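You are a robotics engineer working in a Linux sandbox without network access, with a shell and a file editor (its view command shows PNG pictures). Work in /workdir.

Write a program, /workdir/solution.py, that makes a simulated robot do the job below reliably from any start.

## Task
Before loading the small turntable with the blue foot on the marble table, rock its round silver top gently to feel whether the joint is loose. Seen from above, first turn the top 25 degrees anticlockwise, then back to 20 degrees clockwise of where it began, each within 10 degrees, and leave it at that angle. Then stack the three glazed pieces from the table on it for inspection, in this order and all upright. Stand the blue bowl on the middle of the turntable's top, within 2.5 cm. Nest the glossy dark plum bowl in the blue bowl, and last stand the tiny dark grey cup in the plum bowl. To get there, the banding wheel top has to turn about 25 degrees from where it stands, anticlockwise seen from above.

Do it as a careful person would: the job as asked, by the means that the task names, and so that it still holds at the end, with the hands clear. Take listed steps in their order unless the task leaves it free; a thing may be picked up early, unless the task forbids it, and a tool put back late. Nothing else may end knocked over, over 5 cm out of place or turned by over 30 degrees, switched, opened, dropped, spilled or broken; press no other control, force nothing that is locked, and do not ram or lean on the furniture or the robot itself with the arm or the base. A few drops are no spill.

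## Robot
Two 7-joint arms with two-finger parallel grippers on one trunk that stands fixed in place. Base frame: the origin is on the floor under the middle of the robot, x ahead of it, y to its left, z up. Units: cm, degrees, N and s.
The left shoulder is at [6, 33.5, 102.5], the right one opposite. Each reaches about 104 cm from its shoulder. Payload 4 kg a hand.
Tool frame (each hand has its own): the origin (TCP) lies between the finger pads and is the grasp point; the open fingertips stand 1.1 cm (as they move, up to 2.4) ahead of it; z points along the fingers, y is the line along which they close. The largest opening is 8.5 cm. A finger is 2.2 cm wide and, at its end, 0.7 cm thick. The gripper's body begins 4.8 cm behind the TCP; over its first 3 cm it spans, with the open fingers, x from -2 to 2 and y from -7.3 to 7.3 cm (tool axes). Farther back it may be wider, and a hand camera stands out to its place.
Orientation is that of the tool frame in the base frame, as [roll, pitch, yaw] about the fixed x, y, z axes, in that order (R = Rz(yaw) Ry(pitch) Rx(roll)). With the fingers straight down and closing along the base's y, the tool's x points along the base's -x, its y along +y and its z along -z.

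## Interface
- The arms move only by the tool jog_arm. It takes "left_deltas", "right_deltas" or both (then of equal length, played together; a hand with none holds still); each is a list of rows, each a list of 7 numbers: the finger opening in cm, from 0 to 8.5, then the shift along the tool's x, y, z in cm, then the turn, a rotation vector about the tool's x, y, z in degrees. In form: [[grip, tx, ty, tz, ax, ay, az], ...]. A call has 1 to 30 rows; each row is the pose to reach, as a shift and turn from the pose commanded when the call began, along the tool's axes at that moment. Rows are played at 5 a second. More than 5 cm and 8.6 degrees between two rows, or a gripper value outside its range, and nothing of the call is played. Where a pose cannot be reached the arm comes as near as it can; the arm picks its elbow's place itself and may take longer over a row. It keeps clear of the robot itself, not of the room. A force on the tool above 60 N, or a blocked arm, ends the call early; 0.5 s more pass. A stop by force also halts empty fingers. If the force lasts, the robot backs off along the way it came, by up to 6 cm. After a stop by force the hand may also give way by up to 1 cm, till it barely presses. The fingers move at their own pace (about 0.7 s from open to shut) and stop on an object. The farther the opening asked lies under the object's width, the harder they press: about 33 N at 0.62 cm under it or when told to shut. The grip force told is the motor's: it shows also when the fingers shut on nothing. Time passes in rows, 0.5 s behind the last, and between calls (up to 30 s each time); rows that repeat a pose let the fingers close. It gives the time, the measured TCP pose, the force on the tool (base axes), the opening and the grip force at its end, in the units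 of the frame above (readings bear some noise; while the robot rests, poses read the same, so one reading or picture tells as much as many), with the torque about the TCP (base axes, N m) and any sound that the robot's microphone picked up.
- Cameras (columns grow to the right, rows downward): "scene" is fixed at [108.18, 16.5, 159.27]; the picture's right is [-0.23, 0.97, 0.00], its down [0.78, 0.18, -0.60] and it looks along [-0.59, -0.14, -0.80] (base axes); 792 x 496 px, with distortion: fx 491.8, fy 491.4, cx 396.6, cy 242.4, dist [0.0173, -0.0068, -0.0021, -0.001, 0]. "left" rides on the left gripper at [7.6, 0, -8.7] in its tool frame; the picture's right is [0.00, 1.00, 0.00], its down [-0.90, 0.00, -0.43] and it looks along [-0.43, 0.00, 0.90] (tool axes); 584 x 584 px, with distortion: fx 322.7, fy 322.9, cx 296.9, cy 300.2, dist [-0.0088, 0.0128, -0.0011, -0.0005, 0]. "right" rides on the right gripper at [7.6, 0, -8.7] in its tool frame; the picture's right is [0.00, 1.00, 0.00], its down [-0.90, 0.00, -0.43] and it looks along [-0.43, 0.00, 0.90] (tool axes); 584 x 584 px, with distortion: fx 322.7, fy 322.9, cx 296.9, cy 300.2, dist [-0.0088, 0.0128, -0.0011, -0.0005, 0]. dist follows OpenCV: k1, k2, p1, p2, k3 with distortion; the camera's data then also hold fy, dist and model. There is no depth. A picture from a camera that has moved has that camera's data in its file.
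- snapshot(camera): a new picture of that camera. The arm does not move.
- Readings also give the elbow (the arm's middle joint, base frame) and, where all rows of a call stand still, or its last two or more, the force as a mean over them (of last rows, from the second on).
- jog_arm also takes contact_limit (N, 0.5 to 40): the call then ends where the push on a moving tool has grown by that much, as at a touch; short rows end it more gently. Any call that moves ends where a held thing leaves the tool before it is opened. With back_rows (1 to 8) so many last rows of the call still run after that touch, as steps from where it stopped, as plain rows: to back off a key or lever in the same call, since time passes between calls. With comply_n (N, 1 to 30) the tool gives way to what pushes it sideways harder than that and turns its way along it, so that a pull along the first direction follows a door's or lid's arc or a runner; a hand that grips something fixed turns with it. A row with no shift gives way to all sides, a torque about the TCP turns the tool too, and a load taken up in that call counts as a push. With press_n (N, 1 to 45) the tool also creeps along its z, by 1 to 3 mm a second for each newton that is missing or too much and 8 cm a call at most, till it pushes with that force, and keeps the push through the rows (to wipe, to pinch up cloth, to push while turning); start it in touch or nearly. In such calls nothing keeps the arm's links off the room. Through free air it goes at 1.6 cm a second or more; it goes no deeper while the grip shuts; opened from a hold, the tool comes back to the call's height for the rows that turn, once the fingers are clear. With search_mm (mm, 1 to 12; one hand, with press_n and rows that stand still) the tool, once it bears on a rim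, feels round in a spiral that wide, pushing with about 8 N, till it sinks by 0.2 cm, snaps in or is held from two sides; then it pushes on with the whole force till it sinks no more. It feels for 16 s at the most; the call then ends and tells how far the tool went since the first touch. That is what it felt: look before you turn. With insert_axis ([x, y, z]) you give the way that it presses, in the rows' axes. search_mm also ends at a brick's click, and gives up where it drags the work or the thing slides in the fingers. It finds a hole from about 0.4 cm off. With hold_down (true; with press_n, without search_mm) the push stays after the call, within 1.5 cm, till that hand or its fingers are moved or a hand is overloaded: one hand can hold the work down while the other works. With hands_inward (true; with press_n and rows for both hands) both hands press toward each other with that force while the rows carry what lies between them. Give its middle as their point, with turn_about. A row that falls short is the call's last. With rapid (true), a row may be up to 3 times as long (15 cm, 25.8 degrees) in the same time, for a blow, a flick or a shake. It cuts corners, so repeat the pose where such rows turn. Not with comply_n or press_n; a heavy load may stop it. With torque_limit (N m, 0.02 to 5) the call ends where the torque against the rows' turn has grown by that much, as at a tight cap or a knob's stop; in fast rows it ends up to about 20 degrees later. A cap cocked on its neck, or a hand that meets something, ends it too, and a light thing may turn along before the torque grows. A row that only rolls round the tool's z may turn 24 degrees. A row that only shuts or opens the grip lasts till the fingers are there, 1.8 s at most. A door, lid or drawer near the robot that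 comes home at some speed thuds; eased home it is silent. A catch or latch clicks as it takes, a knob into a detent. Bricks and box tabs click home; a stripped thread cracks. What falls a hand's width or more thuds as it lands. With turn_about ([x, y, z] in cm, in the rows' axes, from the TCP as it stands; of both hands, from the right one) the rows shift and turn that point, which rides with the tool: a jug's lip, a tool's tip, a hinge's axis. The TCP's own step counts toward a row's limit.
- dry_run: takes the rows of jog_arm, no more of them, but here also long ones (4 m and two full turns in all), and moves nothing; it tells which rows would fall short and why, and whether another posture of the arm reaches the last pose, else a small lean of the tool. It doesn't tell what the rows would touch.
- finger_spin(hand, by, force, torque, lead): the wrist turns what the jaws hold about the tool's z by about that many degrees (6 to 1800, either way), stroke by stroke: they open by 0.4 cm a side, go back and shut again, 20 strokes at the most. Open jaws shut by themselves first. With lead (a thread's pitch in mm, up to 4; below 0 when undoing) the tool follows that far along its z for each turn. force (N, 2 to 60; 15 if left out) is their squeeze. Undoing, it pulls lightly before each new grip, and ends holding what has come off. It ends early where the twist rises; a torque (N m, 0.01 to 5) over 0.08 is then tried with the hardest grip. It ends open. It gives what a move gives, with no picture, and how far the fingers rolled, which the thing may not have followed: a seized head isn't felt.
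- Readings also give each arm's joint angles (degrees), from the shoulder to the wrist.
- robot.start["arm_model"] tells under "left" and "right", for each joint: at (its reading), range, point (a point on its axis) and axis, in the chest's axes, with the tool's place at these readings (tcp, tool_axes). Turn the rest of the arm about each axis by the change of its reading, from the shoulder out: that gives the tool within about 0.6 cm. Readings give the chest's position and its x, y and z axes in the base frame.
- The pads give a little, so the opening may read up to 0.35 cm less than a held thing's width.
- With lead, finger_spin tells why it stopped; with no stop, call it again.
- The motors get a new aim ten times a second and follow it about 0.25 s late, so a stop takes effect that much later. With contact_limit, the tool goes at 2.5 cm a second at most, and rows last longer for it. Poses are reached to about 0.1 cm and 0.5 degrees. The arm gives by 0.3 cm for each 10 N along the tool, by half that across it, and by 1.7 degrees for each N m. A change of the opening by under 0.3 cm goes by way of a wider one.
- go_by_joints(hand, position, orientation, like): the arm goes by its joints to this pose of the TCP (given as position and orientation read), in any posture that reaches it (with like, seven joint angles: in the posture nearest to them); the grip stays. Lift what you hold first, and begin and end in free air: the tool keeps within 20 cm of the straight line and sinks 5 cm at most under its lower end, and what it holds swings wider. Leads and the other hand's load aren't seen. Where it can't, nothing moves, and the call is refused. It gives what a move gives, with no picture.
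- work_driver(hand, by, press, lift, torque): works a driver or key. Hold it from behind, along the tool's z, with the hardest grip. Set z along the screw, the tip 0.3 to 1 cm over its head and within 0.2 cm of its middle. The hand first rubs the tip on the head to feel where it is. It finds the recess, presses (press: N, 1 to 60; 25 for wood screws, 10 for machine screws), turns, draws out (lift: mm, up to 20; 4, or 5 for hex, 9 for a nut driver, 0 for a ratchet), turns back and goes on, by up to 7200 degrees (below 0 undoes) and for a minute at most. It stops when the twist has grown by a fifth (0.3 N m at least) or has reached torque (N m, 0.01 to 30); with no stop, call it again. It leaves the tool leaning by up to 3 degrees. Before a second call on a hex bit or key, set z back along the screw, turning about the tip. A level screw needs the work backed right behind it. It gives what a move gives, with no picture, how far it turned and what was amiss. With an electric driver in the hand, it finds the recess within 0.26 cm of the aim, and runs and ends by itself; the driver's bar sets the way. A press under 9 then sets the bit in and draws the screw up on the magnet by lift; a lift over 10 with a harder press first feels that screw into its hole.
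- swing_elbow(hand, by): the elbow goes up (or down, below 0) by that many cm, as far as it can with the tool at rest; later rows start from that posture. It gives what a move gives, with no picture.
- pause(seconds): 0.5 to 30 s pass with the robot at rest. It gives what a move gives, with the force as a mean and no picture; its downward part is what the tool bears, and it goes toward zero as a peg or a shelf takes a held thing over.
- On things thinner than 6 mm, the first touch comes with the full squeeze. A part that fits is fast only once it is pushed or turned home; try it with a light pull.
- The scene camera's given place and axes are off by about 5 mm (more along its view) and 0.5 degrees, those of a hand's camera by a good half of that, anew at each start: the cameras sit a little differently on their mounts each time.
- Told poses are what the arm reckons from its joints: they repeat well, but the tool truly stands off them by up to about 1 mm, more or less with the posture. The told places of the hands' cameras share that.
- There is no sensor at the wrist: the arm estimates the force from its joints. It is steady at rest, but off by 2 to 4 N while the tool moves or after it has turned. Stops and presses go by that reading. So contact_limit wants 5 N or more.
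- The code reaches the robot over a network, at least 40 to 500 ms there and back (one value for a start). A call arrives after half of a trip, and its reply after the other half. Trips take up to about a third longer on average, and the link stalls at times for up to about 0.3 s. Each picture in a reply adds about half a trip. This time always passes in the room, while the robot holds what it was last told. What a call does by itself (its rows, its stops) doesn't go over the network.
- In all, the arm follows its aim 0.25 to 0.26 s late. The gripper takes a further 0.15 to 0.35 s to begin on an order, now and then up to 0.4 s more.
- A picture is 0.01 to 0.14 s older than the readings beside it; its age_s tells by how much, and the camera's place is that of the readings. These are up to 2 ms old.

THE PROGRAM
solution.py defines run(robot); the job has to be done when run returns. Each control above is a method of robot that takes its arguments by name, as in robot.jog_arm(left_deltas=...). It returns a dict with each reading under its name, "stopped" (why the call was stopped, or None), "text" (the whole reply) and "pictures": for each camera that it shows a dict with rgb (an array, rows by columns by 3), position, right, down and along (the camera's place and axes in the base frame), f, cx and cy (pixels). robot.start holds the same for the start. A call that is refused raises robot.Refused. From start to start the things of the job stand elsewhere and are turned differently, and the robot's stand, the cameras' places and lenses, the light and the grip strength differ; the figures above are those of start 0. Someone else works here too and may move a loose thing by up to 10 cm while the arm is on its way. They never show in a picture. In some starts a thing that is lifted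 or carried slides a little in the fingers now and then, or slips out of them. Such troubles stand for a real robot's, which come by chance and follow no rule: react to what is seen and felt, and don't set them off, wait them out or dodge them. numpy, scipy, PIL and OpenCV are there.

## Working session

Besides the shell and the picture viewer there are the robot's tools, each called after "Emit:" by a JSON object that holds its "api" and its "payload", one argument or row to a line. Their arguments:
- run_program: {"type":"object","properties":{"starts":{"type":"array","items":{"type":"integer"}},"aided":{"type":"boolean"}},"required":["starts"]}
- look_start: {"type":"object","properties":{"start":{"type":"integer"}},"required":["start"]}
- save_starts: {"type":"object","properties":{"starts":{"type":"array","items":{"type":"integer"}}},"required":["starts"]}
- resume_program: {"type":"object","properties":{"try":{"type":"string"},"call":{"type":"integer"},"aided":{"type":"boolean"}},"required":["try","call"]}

Start 0 reads:
time_s: 0.0
left_position: [42.07, 18.54, 108.58]
left_orientation: [180.0, 0.0, 179.9]
left_contact_force: [0.0, 0.0, 0.0]
left_moment: [0.0, 0.0, 0.0]
left_opening: 8.51
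left_gripper_force: 0.0
left_joint angles: [-4.9, 13.3, -34.1, 86.4, 7.4, 82.6, 150.7]
left_elbow: [15.18, 34.4, 143.52]
right_position: [40.53, -21.73, 109.99]
right_orientation: [180.0, 0.1, -180.0]
right_contact_force: [0.0, 0.0, 0.0]
right_moment: [0.0, 0.0, 0.0]
right_opening: 8.51
right_gripper_force: 0.1
right_joint angles: [-36.2, 19.6, -74.6, 87.6, 18.9, 87.1, 141.4]
right_elbow: [16.3, -41.79, 142.31]
chest position: [0.01, 0.01, 102.47]
chest axes: [[1.0, -0.0004, 0.0], [0.0004, 1.0, 0.0], [0.0, 0.0, 1.0]]
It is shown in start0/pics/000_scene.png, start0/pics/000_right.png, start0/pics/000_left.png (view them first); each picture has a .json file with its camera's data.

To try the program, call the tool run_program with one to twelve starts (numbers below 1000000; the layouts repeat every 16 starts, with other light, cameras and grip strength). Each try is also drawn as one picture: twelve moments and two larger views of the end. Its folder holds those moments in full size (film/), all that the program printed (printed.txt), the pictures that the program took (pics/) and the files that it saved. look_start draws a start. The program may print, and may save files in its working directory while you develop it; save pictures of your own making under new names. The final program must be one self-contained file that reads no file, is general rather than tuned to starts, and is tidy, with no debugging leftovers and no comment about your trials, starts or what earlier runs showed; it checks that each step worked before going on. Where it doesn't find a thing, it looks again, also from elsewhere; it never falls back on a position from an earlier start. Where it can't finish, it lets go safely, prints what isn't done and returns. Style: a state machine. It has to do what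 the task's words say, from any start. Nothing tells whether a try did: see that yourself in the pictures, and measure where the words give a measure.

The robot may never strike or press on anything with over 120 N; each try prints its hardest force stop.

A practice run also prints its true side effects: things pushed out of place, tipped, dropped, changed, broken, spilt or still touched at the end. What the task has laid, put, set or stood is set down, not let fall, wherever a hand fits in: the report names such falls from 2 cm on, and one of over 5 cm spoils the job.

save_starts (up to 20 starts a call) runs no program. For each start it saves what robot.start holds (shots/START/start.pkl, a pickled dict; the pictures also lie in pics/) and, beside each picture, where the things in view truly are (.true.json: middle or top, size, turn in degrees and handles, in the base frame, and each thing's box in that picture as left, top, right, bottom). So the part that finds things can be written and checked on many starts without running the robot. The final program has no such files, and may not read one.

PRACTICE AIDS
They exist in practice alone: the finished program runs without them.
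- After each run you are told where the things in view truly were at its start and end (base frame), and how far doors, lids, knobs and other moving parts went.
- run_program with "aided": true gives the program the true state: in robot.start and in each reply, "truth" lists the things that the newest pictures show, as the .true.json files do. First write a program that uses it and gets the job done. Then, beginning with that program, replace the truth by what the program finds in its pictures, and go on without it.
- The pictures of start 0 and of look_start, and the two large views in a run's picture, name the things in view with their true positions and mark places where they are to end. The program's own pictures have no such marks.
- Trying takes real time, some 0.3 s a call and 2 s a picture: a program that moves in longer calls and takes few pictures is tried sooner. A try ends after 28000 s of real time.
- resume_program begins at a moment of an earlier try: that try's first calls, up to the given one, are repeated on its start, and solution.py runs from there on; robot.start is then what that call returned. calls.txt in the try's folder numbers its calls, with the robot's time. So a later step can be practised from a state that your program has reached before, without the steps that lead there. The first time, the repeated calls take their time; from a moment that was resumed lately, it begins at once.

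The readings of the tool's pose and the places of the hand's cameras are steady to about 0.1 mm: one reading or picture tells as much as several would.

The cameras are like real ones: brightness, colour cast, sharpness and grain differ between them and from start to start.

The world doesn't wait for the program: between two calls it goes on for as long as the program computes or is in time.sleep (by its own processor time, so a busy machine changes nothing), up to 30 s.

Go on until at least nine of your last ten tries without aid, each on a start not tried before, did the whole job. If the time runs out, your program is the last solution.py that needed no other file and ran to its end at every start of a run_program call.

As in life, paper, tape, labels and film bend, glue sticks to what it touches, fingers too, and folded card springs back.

```bash
cd /workdir; ls -laR . | head -50; cat start0/pics/*.json; nproc; python3 -c "import cv2, scipy, numpy; print(cv2.__version__, scipy.__version__, numpy.__version__)"
```

```text
.:
total 16
drwxr-xr-x  4 agent agent 4096 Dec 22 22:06 .
drwxr-xr-x 22 root  root  4096 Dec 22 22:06 ..
drwxr-xr-x  2 agent agent 4096 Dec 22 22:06 pics
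drwxr-xr-x  3 agent agent 4096 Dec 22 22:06 start0

./pics:
total 8
drwxr-xr-x 2 agent agent 4096 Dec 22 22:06 .
drwxr-xr-x 4 agent agent 4096 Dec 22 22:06 ..

./start0:
total 12
drwxr-xr-x 3 agent agent 4096 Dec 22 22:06 .
drwxr-xr-x 4 agent agent 4096 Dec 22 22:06 ..
drwxr-xr-x 2 agent agent 4096 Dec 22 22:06 pics

./start0/pics:
total 1376
drwxr-xr-x 2 agent agent   4096 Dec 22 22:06 .
drwxr-xr-x 3 agent agent   4096 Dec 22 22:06 ..
-rw-r--r-- 1 agent agent    274 Jan  1  1970 000_left.json
-rw-r--r-- 1 agent agent 386739 Jan  1  1970 000_left.png
-rw-r--r-- 1 agent agent    275 Jan  1  1970 000_right.json
-rw-r--r-- 1 agent agent 400548 Jan  1  1970 000_right.png
-rw-r--r-- 1 agent agent    275 Jan  1  1970 000_scene.json
-rw-r--r-- 1 agent agent 594140 Jan  1  1970 000_scene.png
{"position": [34.4, 18.58, 117.22], "right": [0.0029, 1.0, -0.0007], "down": [0.9026, -0.0023, 0.4305], "along": [0.4305, -0.0018, -0.9026], "f": 322.7, "cx": 296.9, "cy": 300.2, "fy": 322.9, "dist": [-0.0088, 0.0128, -0.0011, -0.0005, 0], "model": "radial", "age_s": 0.046}{"position": [32.85, -21.71, 118.67], "right": [0.0024, 1.0, 0.0003], "down": [0.9021, -0.0023, 0.4315], "along": [0.4315, -0.0008, -0.9021], "f": 322.7, "cx": 296.9, "cy": 300.2, "fy": 322.9, "dist": [-0.0088, 0.0128, -0.0011, -0.0005, 0], "model": "radial", "age_s": 0.041}{"position": [108.18, 16.5, 159.27], "right": [-0.2274, 0.9738, 0.0], "down": [0.7766, 0.1814, -0.6033], "along": [-0.5875, -0.1372, -0.7975], "f": 491.8, "cx": 396.6, "cy": 242.4, "fy": 491.4, "dist": [0.0173, -0.0068, -0.0021, -0.001, 0], "model": "radial", "age_s": 0.117}2
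4.12.0 1.16.1 2.3.5
```

View /workdir/start0/pics/000_scene.png

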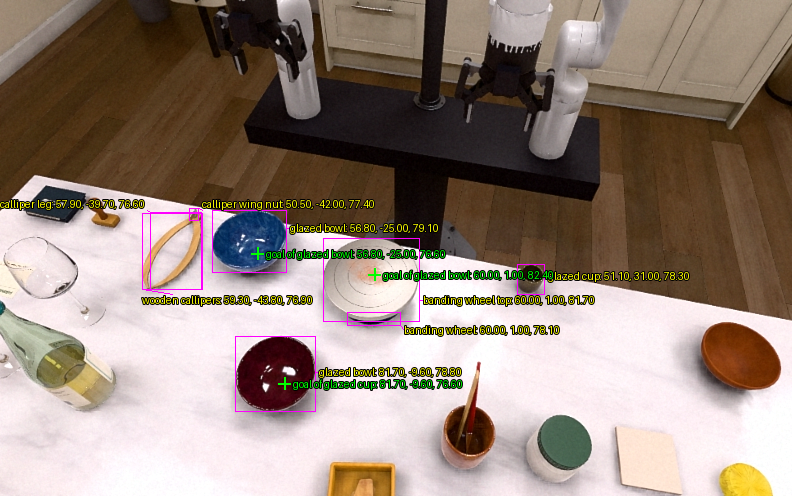

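View /workdir/start0/pics/000_right.png

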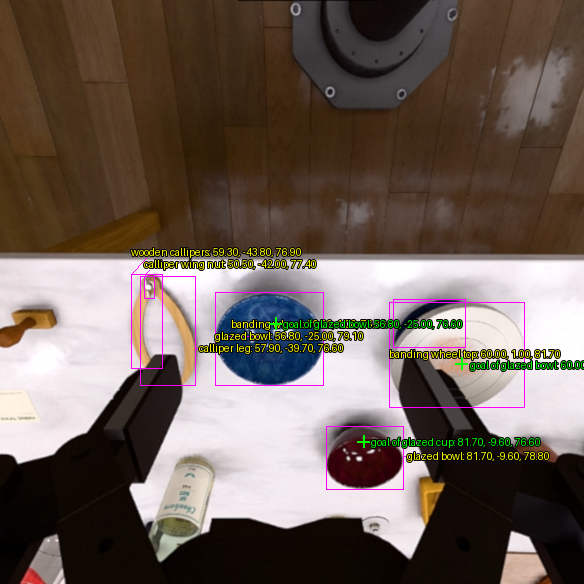

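View /workdir/start0/pics/000_left.png

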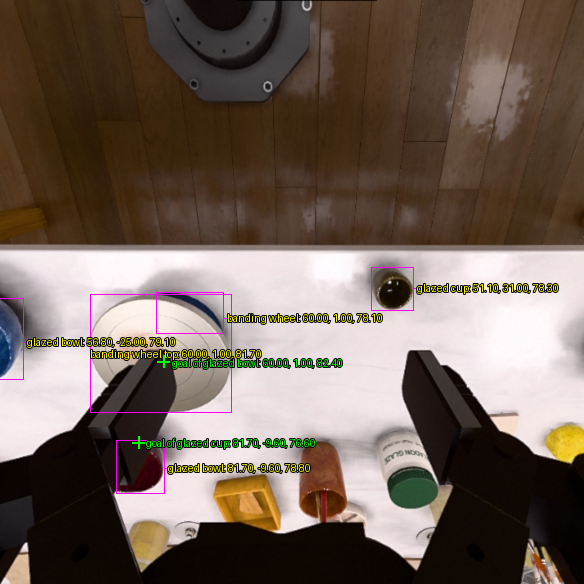

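Emit:
{"api": "save_starts", "payload": {
  "starts": [0,1,2,3,4,5,6,7,8,9,10,11,12,13,14,15,16,17,18,19]
}}

```text
shots/0: start.pkl, pics/000_scene.true.json, pics/000_right.true.json, pics/000_left.true.json
shots/1: start.pkl, pics/000_scene.true.json, pics/000_right.true.json, pics/000_left.true.json
shots/2: start.pkl, pics/000_scene.true.json, pics/000_right.true.json, pics/000_left.true.json
shots/3: start.pkl, pics/000_scene.true.json, pics/000_right.true.json, pics/000_left.true.json
shots/4: start.pkl, pics/000_scene.true.json, pics/000_right.true.json, pics/000_left.true.json
shots/5: start.pkl, pics/000_scene.true.json, pics/000_right.true.json, pics/000_left.true.json
shots/6: start.pkl, pics/000_scene.true.json, pics/000_right.true.json, pics/000_left.true.json
shots/7: start.pkl, pics/000_scene.true.json, pics/000_right.true.json, pics/000_left.true.json
shots/8: start.pkl, pics/000_scene.true.json, pics/000_right.true.json, pics/000_left.true.json
shots/9: start.pkl, pics/000_scene.true.json, pics/000_right.true.json, pics/000_left.true.json
shots/10: start.pkl, pics/000_scene.true.json, pics/000_right.true.json, pics/000_left.true.json
shots/11: start.pkl, pics/000_scene.true.json, pics/000_right.true.json, pics/000_left.true.json
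shots/12: start.pkl, pics/000_scene.true.json, pics/000_right.true.json, pics/000_left.true.json
shots/13: start.pkl, pics/000_scene.true.json, pics/000_right.true.json, pics/000_left.true.json
shots/14: start.pkl, pics/000_scene.true.json, pics/000_right.true.json, pics/000_left.true.json
shots/15: start.pkl, pics/000_scene.true.json, pics/000_right.true.json, pics/000_left.true.json
shots/16: start.pkl, pics/000_scene.true.json, pics/000_right.true.json, pics/000_left.true.json
shots/17: start.pkl, pics/000_scene.true.json, pics/000_right.true.json, pics/000_left.true.json
shots/18: start.pkl, pics/000_scene.true.json, pics/000_right.true.json, pics/000_left.true.json
shots/19: start.pkl, pics/000_scene.true.json, pics/000_right.true.json, pics/000_left.true.json
```

```bash
cd /workdir; ls -R shots/0; cat shots/0/pics/000_scene.true.json; echo; python3 -c "
import pickle
d=pickle.load(open('shots/0/start.pkl','rb'))
for k,v in d.items():
    if k=='pictures':
        for c,p in v.items(): print(c,{a:(b.shape if a=='rgb' else b) for a,b in p.items()})
    else: print(k,v)
"
```

```text
shots/0:
pics
start.pkl

shots/0/pics:
000_left.json
000_left.png
000_left.true.json
000_right.json
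000_right.png
000_right.true.json
000_scene.json
000_scene.png
000_scene.true.json
{"time_s": 0.0, "things": [{"name": "banding wheel top", "centre": [60.0, 1.0, 81.7], "handles": [[51.2, 1.0, 81.8]], "moves": "turns", "axis": [0.0, 0.0, 1.0], "pivot": [60.0, 1.0, 76.0], "now": 90.0, "shut_open": [0.0, 360.0], "box": [323, 238, 419, 321]}, {"name": "glazed bowl", "centre": [56.8, -25.0, 79.1], "size": [14.6, 13.9, 6.3], "yaw": -97.0, "tilt": 0, "foot_top_z": [76.0, 82.3], "box": [212, 210, 286, 272]}, {"name": "banding wheel plate", "top": [60.0, 1.0, 82.4], "size": [12.4, 12.4], "yaw": 180.0}, {"name": "glazed bowl", "centre": [81.7, -9.6, 78.8], "size": [13.1, 12.5, 5.7], "yaw": -121.0, "tilt": 0, "foot_top_z": [76.0, 81.7], "box": [235, 336, 315, 411]}, {"name": "glazed bowl", "top": [56.8, -25.0, 76.6], "size": [5.4, 5.4], "yaw": -97.0}, {"name": "glazed cup", "centre": [51.1, 31.0, 78.3], "size": [4.8, 4.6, 4.6], "yaw": 139.0, "tilt": 0, "foot_top_z": [76.0, 80.6], "box": [517, 264, 544, 294]}, {"name": "plum bowl", "top": [81.7, -9.6, 76.6], "size": [4.9, 4.9], "yaw": -121.0}, {"name": "calliper wing nut", "centre": [50.5, -42.0, 77.4], "handles": [[50.5, -42.0, 77.6]], "moves": "turns", "axis": [0.0, 0.0, 1.0], "pivot": [50.5, -42.0, 76.0], "now": 0.0, "shut_open": [0.0, 180.0], "box": [189, 208, 198, 220]}, {"name": "banding wheel", "centre": [60.0, 1.0, 78.1], "size": [14.0, 14.0, 4.2], "yaw": 90.0, "tilt": 0, "foot_top_z": [76.0, 80.2], "box": [347, 312, 400, 325]}, {"name": "calliper leg", "centre": [57.9, -39.7, 76.6], "handles": [[60.5, -38.0, 76.6]], "moves": "turns", "axis": [0.0, 0.0, 1.0], "pivot": [50.5, -42.0, 76.0], "now": 0.0, "shut_open": [0.0, 60.0], "box": [150, 212, 201, 289]}, {"name": "wooden callipers", "centre": [59.3, -43.8, 76.9], "size": [20.3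, 6.1, 1.8], "yaw": 180.0, "tilt": 0, "foot_top_z": [76.0, 77.8], "box": [142, 213, 202, 289]}]}
stopped None
text time_s: 0.0
left_position: [42.07, 18.54, 108.58]
left_orientation: [180.0, 0.0, 179.9]
left_contact_force: [0.0, 0.0, 0.0]
left_moment: [0.0, 0.0, 0.0]
left_opening: 8.51
left_gripper_force: 0.0
left_joint angles: [-4.9, 13.3, -34.1, 86.4, 7.4, 82.6, 150.7]
left_elbow: [15.18, 34.4, 143.52]
right_position: [40.53, -21.73, 109.99]
right_orientation: [180.0, 0.1, -180.0]
right_contact_force: [0.0, 0.0, 0.0]
right_moment: [0.0, 0.0, 0.0]
right_opening: 8.51
right_gripper_force: 0.1
right_joint angles: [-36.2, 19.6, -74.6, 87.6, 18.9, 87.1, 141.4]
right_elbow: [16.3, -41.79, 142.31]
chest position: [0.01, 0.01, 102.47]
chest axes: [[1.0, -0.0004, 0.0], [0.0004, 1.0, 0.0], [0.0, 0.0, 1.0]]
time_s 0.0
left_position [42.07, 18.54, 108.58]
left_orientation [180.0, 0.0, 179.9]
left_contact_force [0.0, 0.0, 0.0]
left_moment [0.0, 0.0, 0.0]
left_opening 8.51
left_gripper_force 0.0
left_joint angles [-4.9, 13.3, -34.1, 86.4, 7.4, 82.6, 150.7]
left_elbow [15.18, 34.4, 143.52]
right_position [40.53, -21.73, 109.99]
right_orientation [180.0, 0.1, -180.0]
right_contact_force [0.0, 0.0, 0.0]
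right_moment [0.0, 0.0, 0.0]
right_opening 8.51
right_gripper_force 0.1
right_joint angles [-36.2, 19.6, -74.6, 87.6, 18.9, 87.1, 141.4]
right_elbow [16.3, -41.79, 142.31]
chest position [0.01, 0.01, 102.47]
chest axes [[1.0, -0.0004, 0.0], [0.0004, 1.0, 0.0], [0.0, 0.0, 1.0]]
scene {'position': array([108.18,  16.5 , 159.27]), 'right': array([-0.2274,  0.9738,  0.    ]), 'down': array([ 0.7766,  0.1814, -0.6033]), 'along': array([-0.5875, -0.1372, -0.7975]), 'f': 491.8, 'cx': 396.6, 'cy': 242.4, 'fy': 491.4, 'dist': array([ 0.0173, -0.0068, -0.0021, -0.001 ,  0.    ]), 'model': 'radial', 'age_s': 0.117, 'rgb': (496, 792, 3)}
right {'position': array([ 32.85, -21.71, 118.67]), 'right': array([2.4e-03, 1.0e+00, 3.0e-04]), 'down': array([ 0.9021, -0.0023,  0.4315]), 'along': array([ 4.315e-01, -8.000e-04, -9.021e-01]), 'f': 322.7, 'cx': 296.9, 'cy': 300.2, 'fy': 322.9, 'dist': array([-0.0088,  0.0128, -0.0011, -0.0005,  0.    ]), 'model': 'radial', 'age_s': 0.041, 'rgb': (584, 584, 3)}
left {'position': array([ 34.4 ,  18.58, 117.22]), 'right': array([ 2.9e-03,  1.0e+00, -7.0e-04]), 'down': array([ 0.9026, -0.0023,  0.4305]), 'along': array([ 0.4305, -0.0018, -0.9026]), 'f': 322.7, 'cx': 296.9, 'cy': 300.2, 'fy': 322.9, 'dist': array([-0.0088,  0.0128, -0.0011, -0.0005,  0.    ]), 'model': 'radial', 'age_s': 0.046, 'rgb': (584, 584, 3)}
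arm_model {'left': {'at': [-4.92, 13.27, -34.06, 86.43, 7.44, 82.57, 150.65], 'range': [[-175.0, 175.0], [-126.0, 126.0], [-175.0, 175.0], [2.0, 145.0], [-175.0, 175.0], [-117.0, 117.0], [-175.0, 175.0]], 'point': [[6.0, 33.0, -12.84], [5.95, 33.54, 0.0], [10.71, 34.58, 20.48], [15.22, 34.44, 41.04], [32.93, 23.74, 38.43], [42.07, 18.57, 37.06], [42.06, 18.55, 20.31]], 'axis': [[0.0, 0.0, -1.0], [-0.0857, 0.9963, 0.0], [0.2287, 0.0197, 0.9733], [0.472, 0.8722, -0.1285], [0.864, -0.4867, -0.1292], [0.4908, 0.8713, -0.0001], [0.0, -0.0002, -1.0]], 'slides': [False, False, False, False, False, False, False], 'tcp': [42.06, 18.55, 6.11], 'tool_axes': [[-1.0, 0.0007, 0.0], [0.0007, 1.0, -0.0002], [0.0, -0.0002, -1.0]]}, 'right': {'at': [-36.17, 19.61, -74.62, 87.65, 18.91, 87.05, 141.45], 'range': [[-175.0, 175.0], [-126.0, 126.0], [-175.0, 175.0], [2.0, 145.0], [-175.0, 175.0], [-117.0, 117.0], [-175.0, 175.0]], 'point': [[6.0, -33.0, -12.84], [5.68, -33.43, 0.0], [11.01, -38.12, 19.82], [16.34, -41.8, 39.84], [32.25, -28.36, 39.0], [40.52, -21.75, 38.47], [40.52, -21.73, 21.72]], 'axis': [[0.0, 0.0, 1.0], [0.5902, 0.8072, 0.0], [-0.2709, 0.1981, -0.942], [-0.5766, 0.7502, 0.3236], [-0.7813, -0.6222, 0.0502], [-0.623, 0.7822, -0.0001], [-0.001, -0.0006, 1.0]], 'slides': [False, False, False, False, False, False, False], 'tcp': [40.54, -21.72, 7.52], 'tool_axes': [[-1.0, 0.0003, -0.001], [0.0003, 1.0, 0.0006], [0.001, 0.0006, -1.0]]}}
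```

```bash
cd /workdir; mkdir -p v; python3 -c "
import pickle,cv2,numpy as np
for g in range(4):
    ims=[]
    for s in range(g*4,g*4+4):
        d=pickle.load(open(f'shots/{s}/start.pkl','rb'))
        im=d['pictures']['scene']['rgb'][:,:,::-1].copy()
        print(s,im.shape,d['pictures']['scene']['position'],d['pictures']['scene']['along'],d['pictures']['scene']['f'],d['pictures']['left']['rgb'].shape,d['pictures']['left']['f'],d['left_position'],d['right_position'],d['chest position'])
        im=cv2.resize(im,(792,496))
        cv2.putText(im,str(s),(10,30),0,1,(0,255,255),2)
        ims.append(im)
    cv2.imwrite(f'v/sc{g}.png',np.vstack([np.hstack(ims[:2]),np.hstack(ims[2:])]))
"
```

```text
0 (496, 792, 3) [108.18  16.5  159.27] [-0.5875 -0.1372 -0.7975] 491.8 (584, 584, 3) 322.7 [42.07, 18.54, 108.58] [40.53, -21.73, 109.99] [0.01, 0.01, 102.47]
1 (496, 792, 3) [109.46   7.07 162.18] [-0.5864 -0.0088 -0.81  ] 456.9 (584, 584, 3) 322.7 [43.75, 14.08, 106.27] [51.65, -16.88, 103.56] [-0.02, 0.0, 102.5]
2 (496, 792, 3) [ 72.31 -47.82 162.49] [-0.2734  0.5214 -0.8083] 441.2 (584, 584, 3) 322.7 [47.94, 25.71, 108.07] [41.35, -20.09, 107.37] [0.01, 0.01, 102.47]
3 (496, 792, 3) [112.9  -38.33 136.91] [-0.7128  0.4243 -0.5585] 654.6 (584, 584, 3) 322.7 [43.76, 13.99, 104.61] [51.69, -16.84, 100.83] [-0.0, 0.02, 102.48]
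4 (496, 792, 3) [112.    30.21 149.02] [-0.6944 -0.2047 -0.6898] 538.9 (584, 584, 3) 322.7 [46.17, 28.72, 104.97] [43.51, -14.96, 111.04] [0.01, 0.01, 102.47]
5 (496, 792, 3) [148.36  -5.03 173.72] [-0.7255  0.0247 -0.6878] 672.3 (584, 584, 3) 322.7 [43.81, 13.78, 109.77] [46.51, -28.17, 104.97] [0.01, -0.0, 102.48]
6 (496, 792, 3) [128.43 -12.39 138.18] [-0.7924  0.1021 -0.6014] 537.0 (584, 584, 3) 322.7 [44.49, 11.66, 107.79] [42.29, -18.16, 108.17] [-0.01, -0.01, 102.48]
7 (496, 792, 3) [ 72.64 -48.14 158.96] [-0.3759  0.5104 -0.7734] 524.5 (584, 584, 3) 322.7 [42.6, 17.38, 106.12] [46.88, -27.53, 106.9] [-0.01, 0.01, 102.48]
8 (496, 792, 3) [ 91.88  42.99 160.  ] [-0.4303 -0.4205 -0.7988] 509.6 (584, 584, 3) 322.7 [48.7, 24.15, 105.54] [49.27, -23.02, 104.44] [-0.01, -0.01, 102.47]
9 (496, 792, 3) [126.56  43.16 173.14] [-0.5595 -0.4171 -0.7162] 672.3 (584, 584, 3) 322.7 [49.57, 22.33, 102.13] [48.77, -24.0, 101.33] [0.01, -0.0, 102.49]
10 (496, 792, 3) [ 74.   -44.97 167.14] [-0.2904  0.5184 -0.8043] 446.8 (584, 584, 3) 322.7 [49.92, 21.49, 102.68] [44.16, -12.79, 111.4] [-0.02, -0.01, 102.47]
11 (496, 792, 3) [113.07  19.15 145.96] [-0.6768 -0.301  -0.6718] 536.7 (584, 584, 3) 322.7 [44.77, 10.46, 108.59] [46.84, -27.64, 103.5] [0.01, 0.0, 102.49]
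12 (496, 792, 3) [124.95   3.77 138.96] [-0.8013 -0.0645 -0.5948] 579.2 (584, 584, 3) 322.7 [49.82, 21.63, 101.32] [46.26, -28.63, 104.2] [0.01, -0.01, 102.49]
13 (496, 792, 3) [ 97.23 -57.4  150.92] [-0.4902  0.5519 -0.6747] 560.5 (584, 584, 3) 322.7 [44.93, 9.51, 107.13] [50.1, -37.72, 103.38] [-0.01, 0.01, 102.48]
14 (496, 792, 3) [101.39  54.36 139.47] [-0.4867 -0.6699 -0.5607] 623.0 (584, 584, 3) 322.7 [42.82, 16.75, 111.2] [39.64, -23.31, 109.93] [-0.02, -0.0, 102.48]
15 (496, 792, 3) [121.85  19.46 145.74] [-0.7294 -0.1716 -0.6622] 521.0 (584, 584, 3) 322.7 [50.98, 18.73, 103.95] [40.62, -21.6, 109.97] [-0.01, 0.0, 102.48]
```

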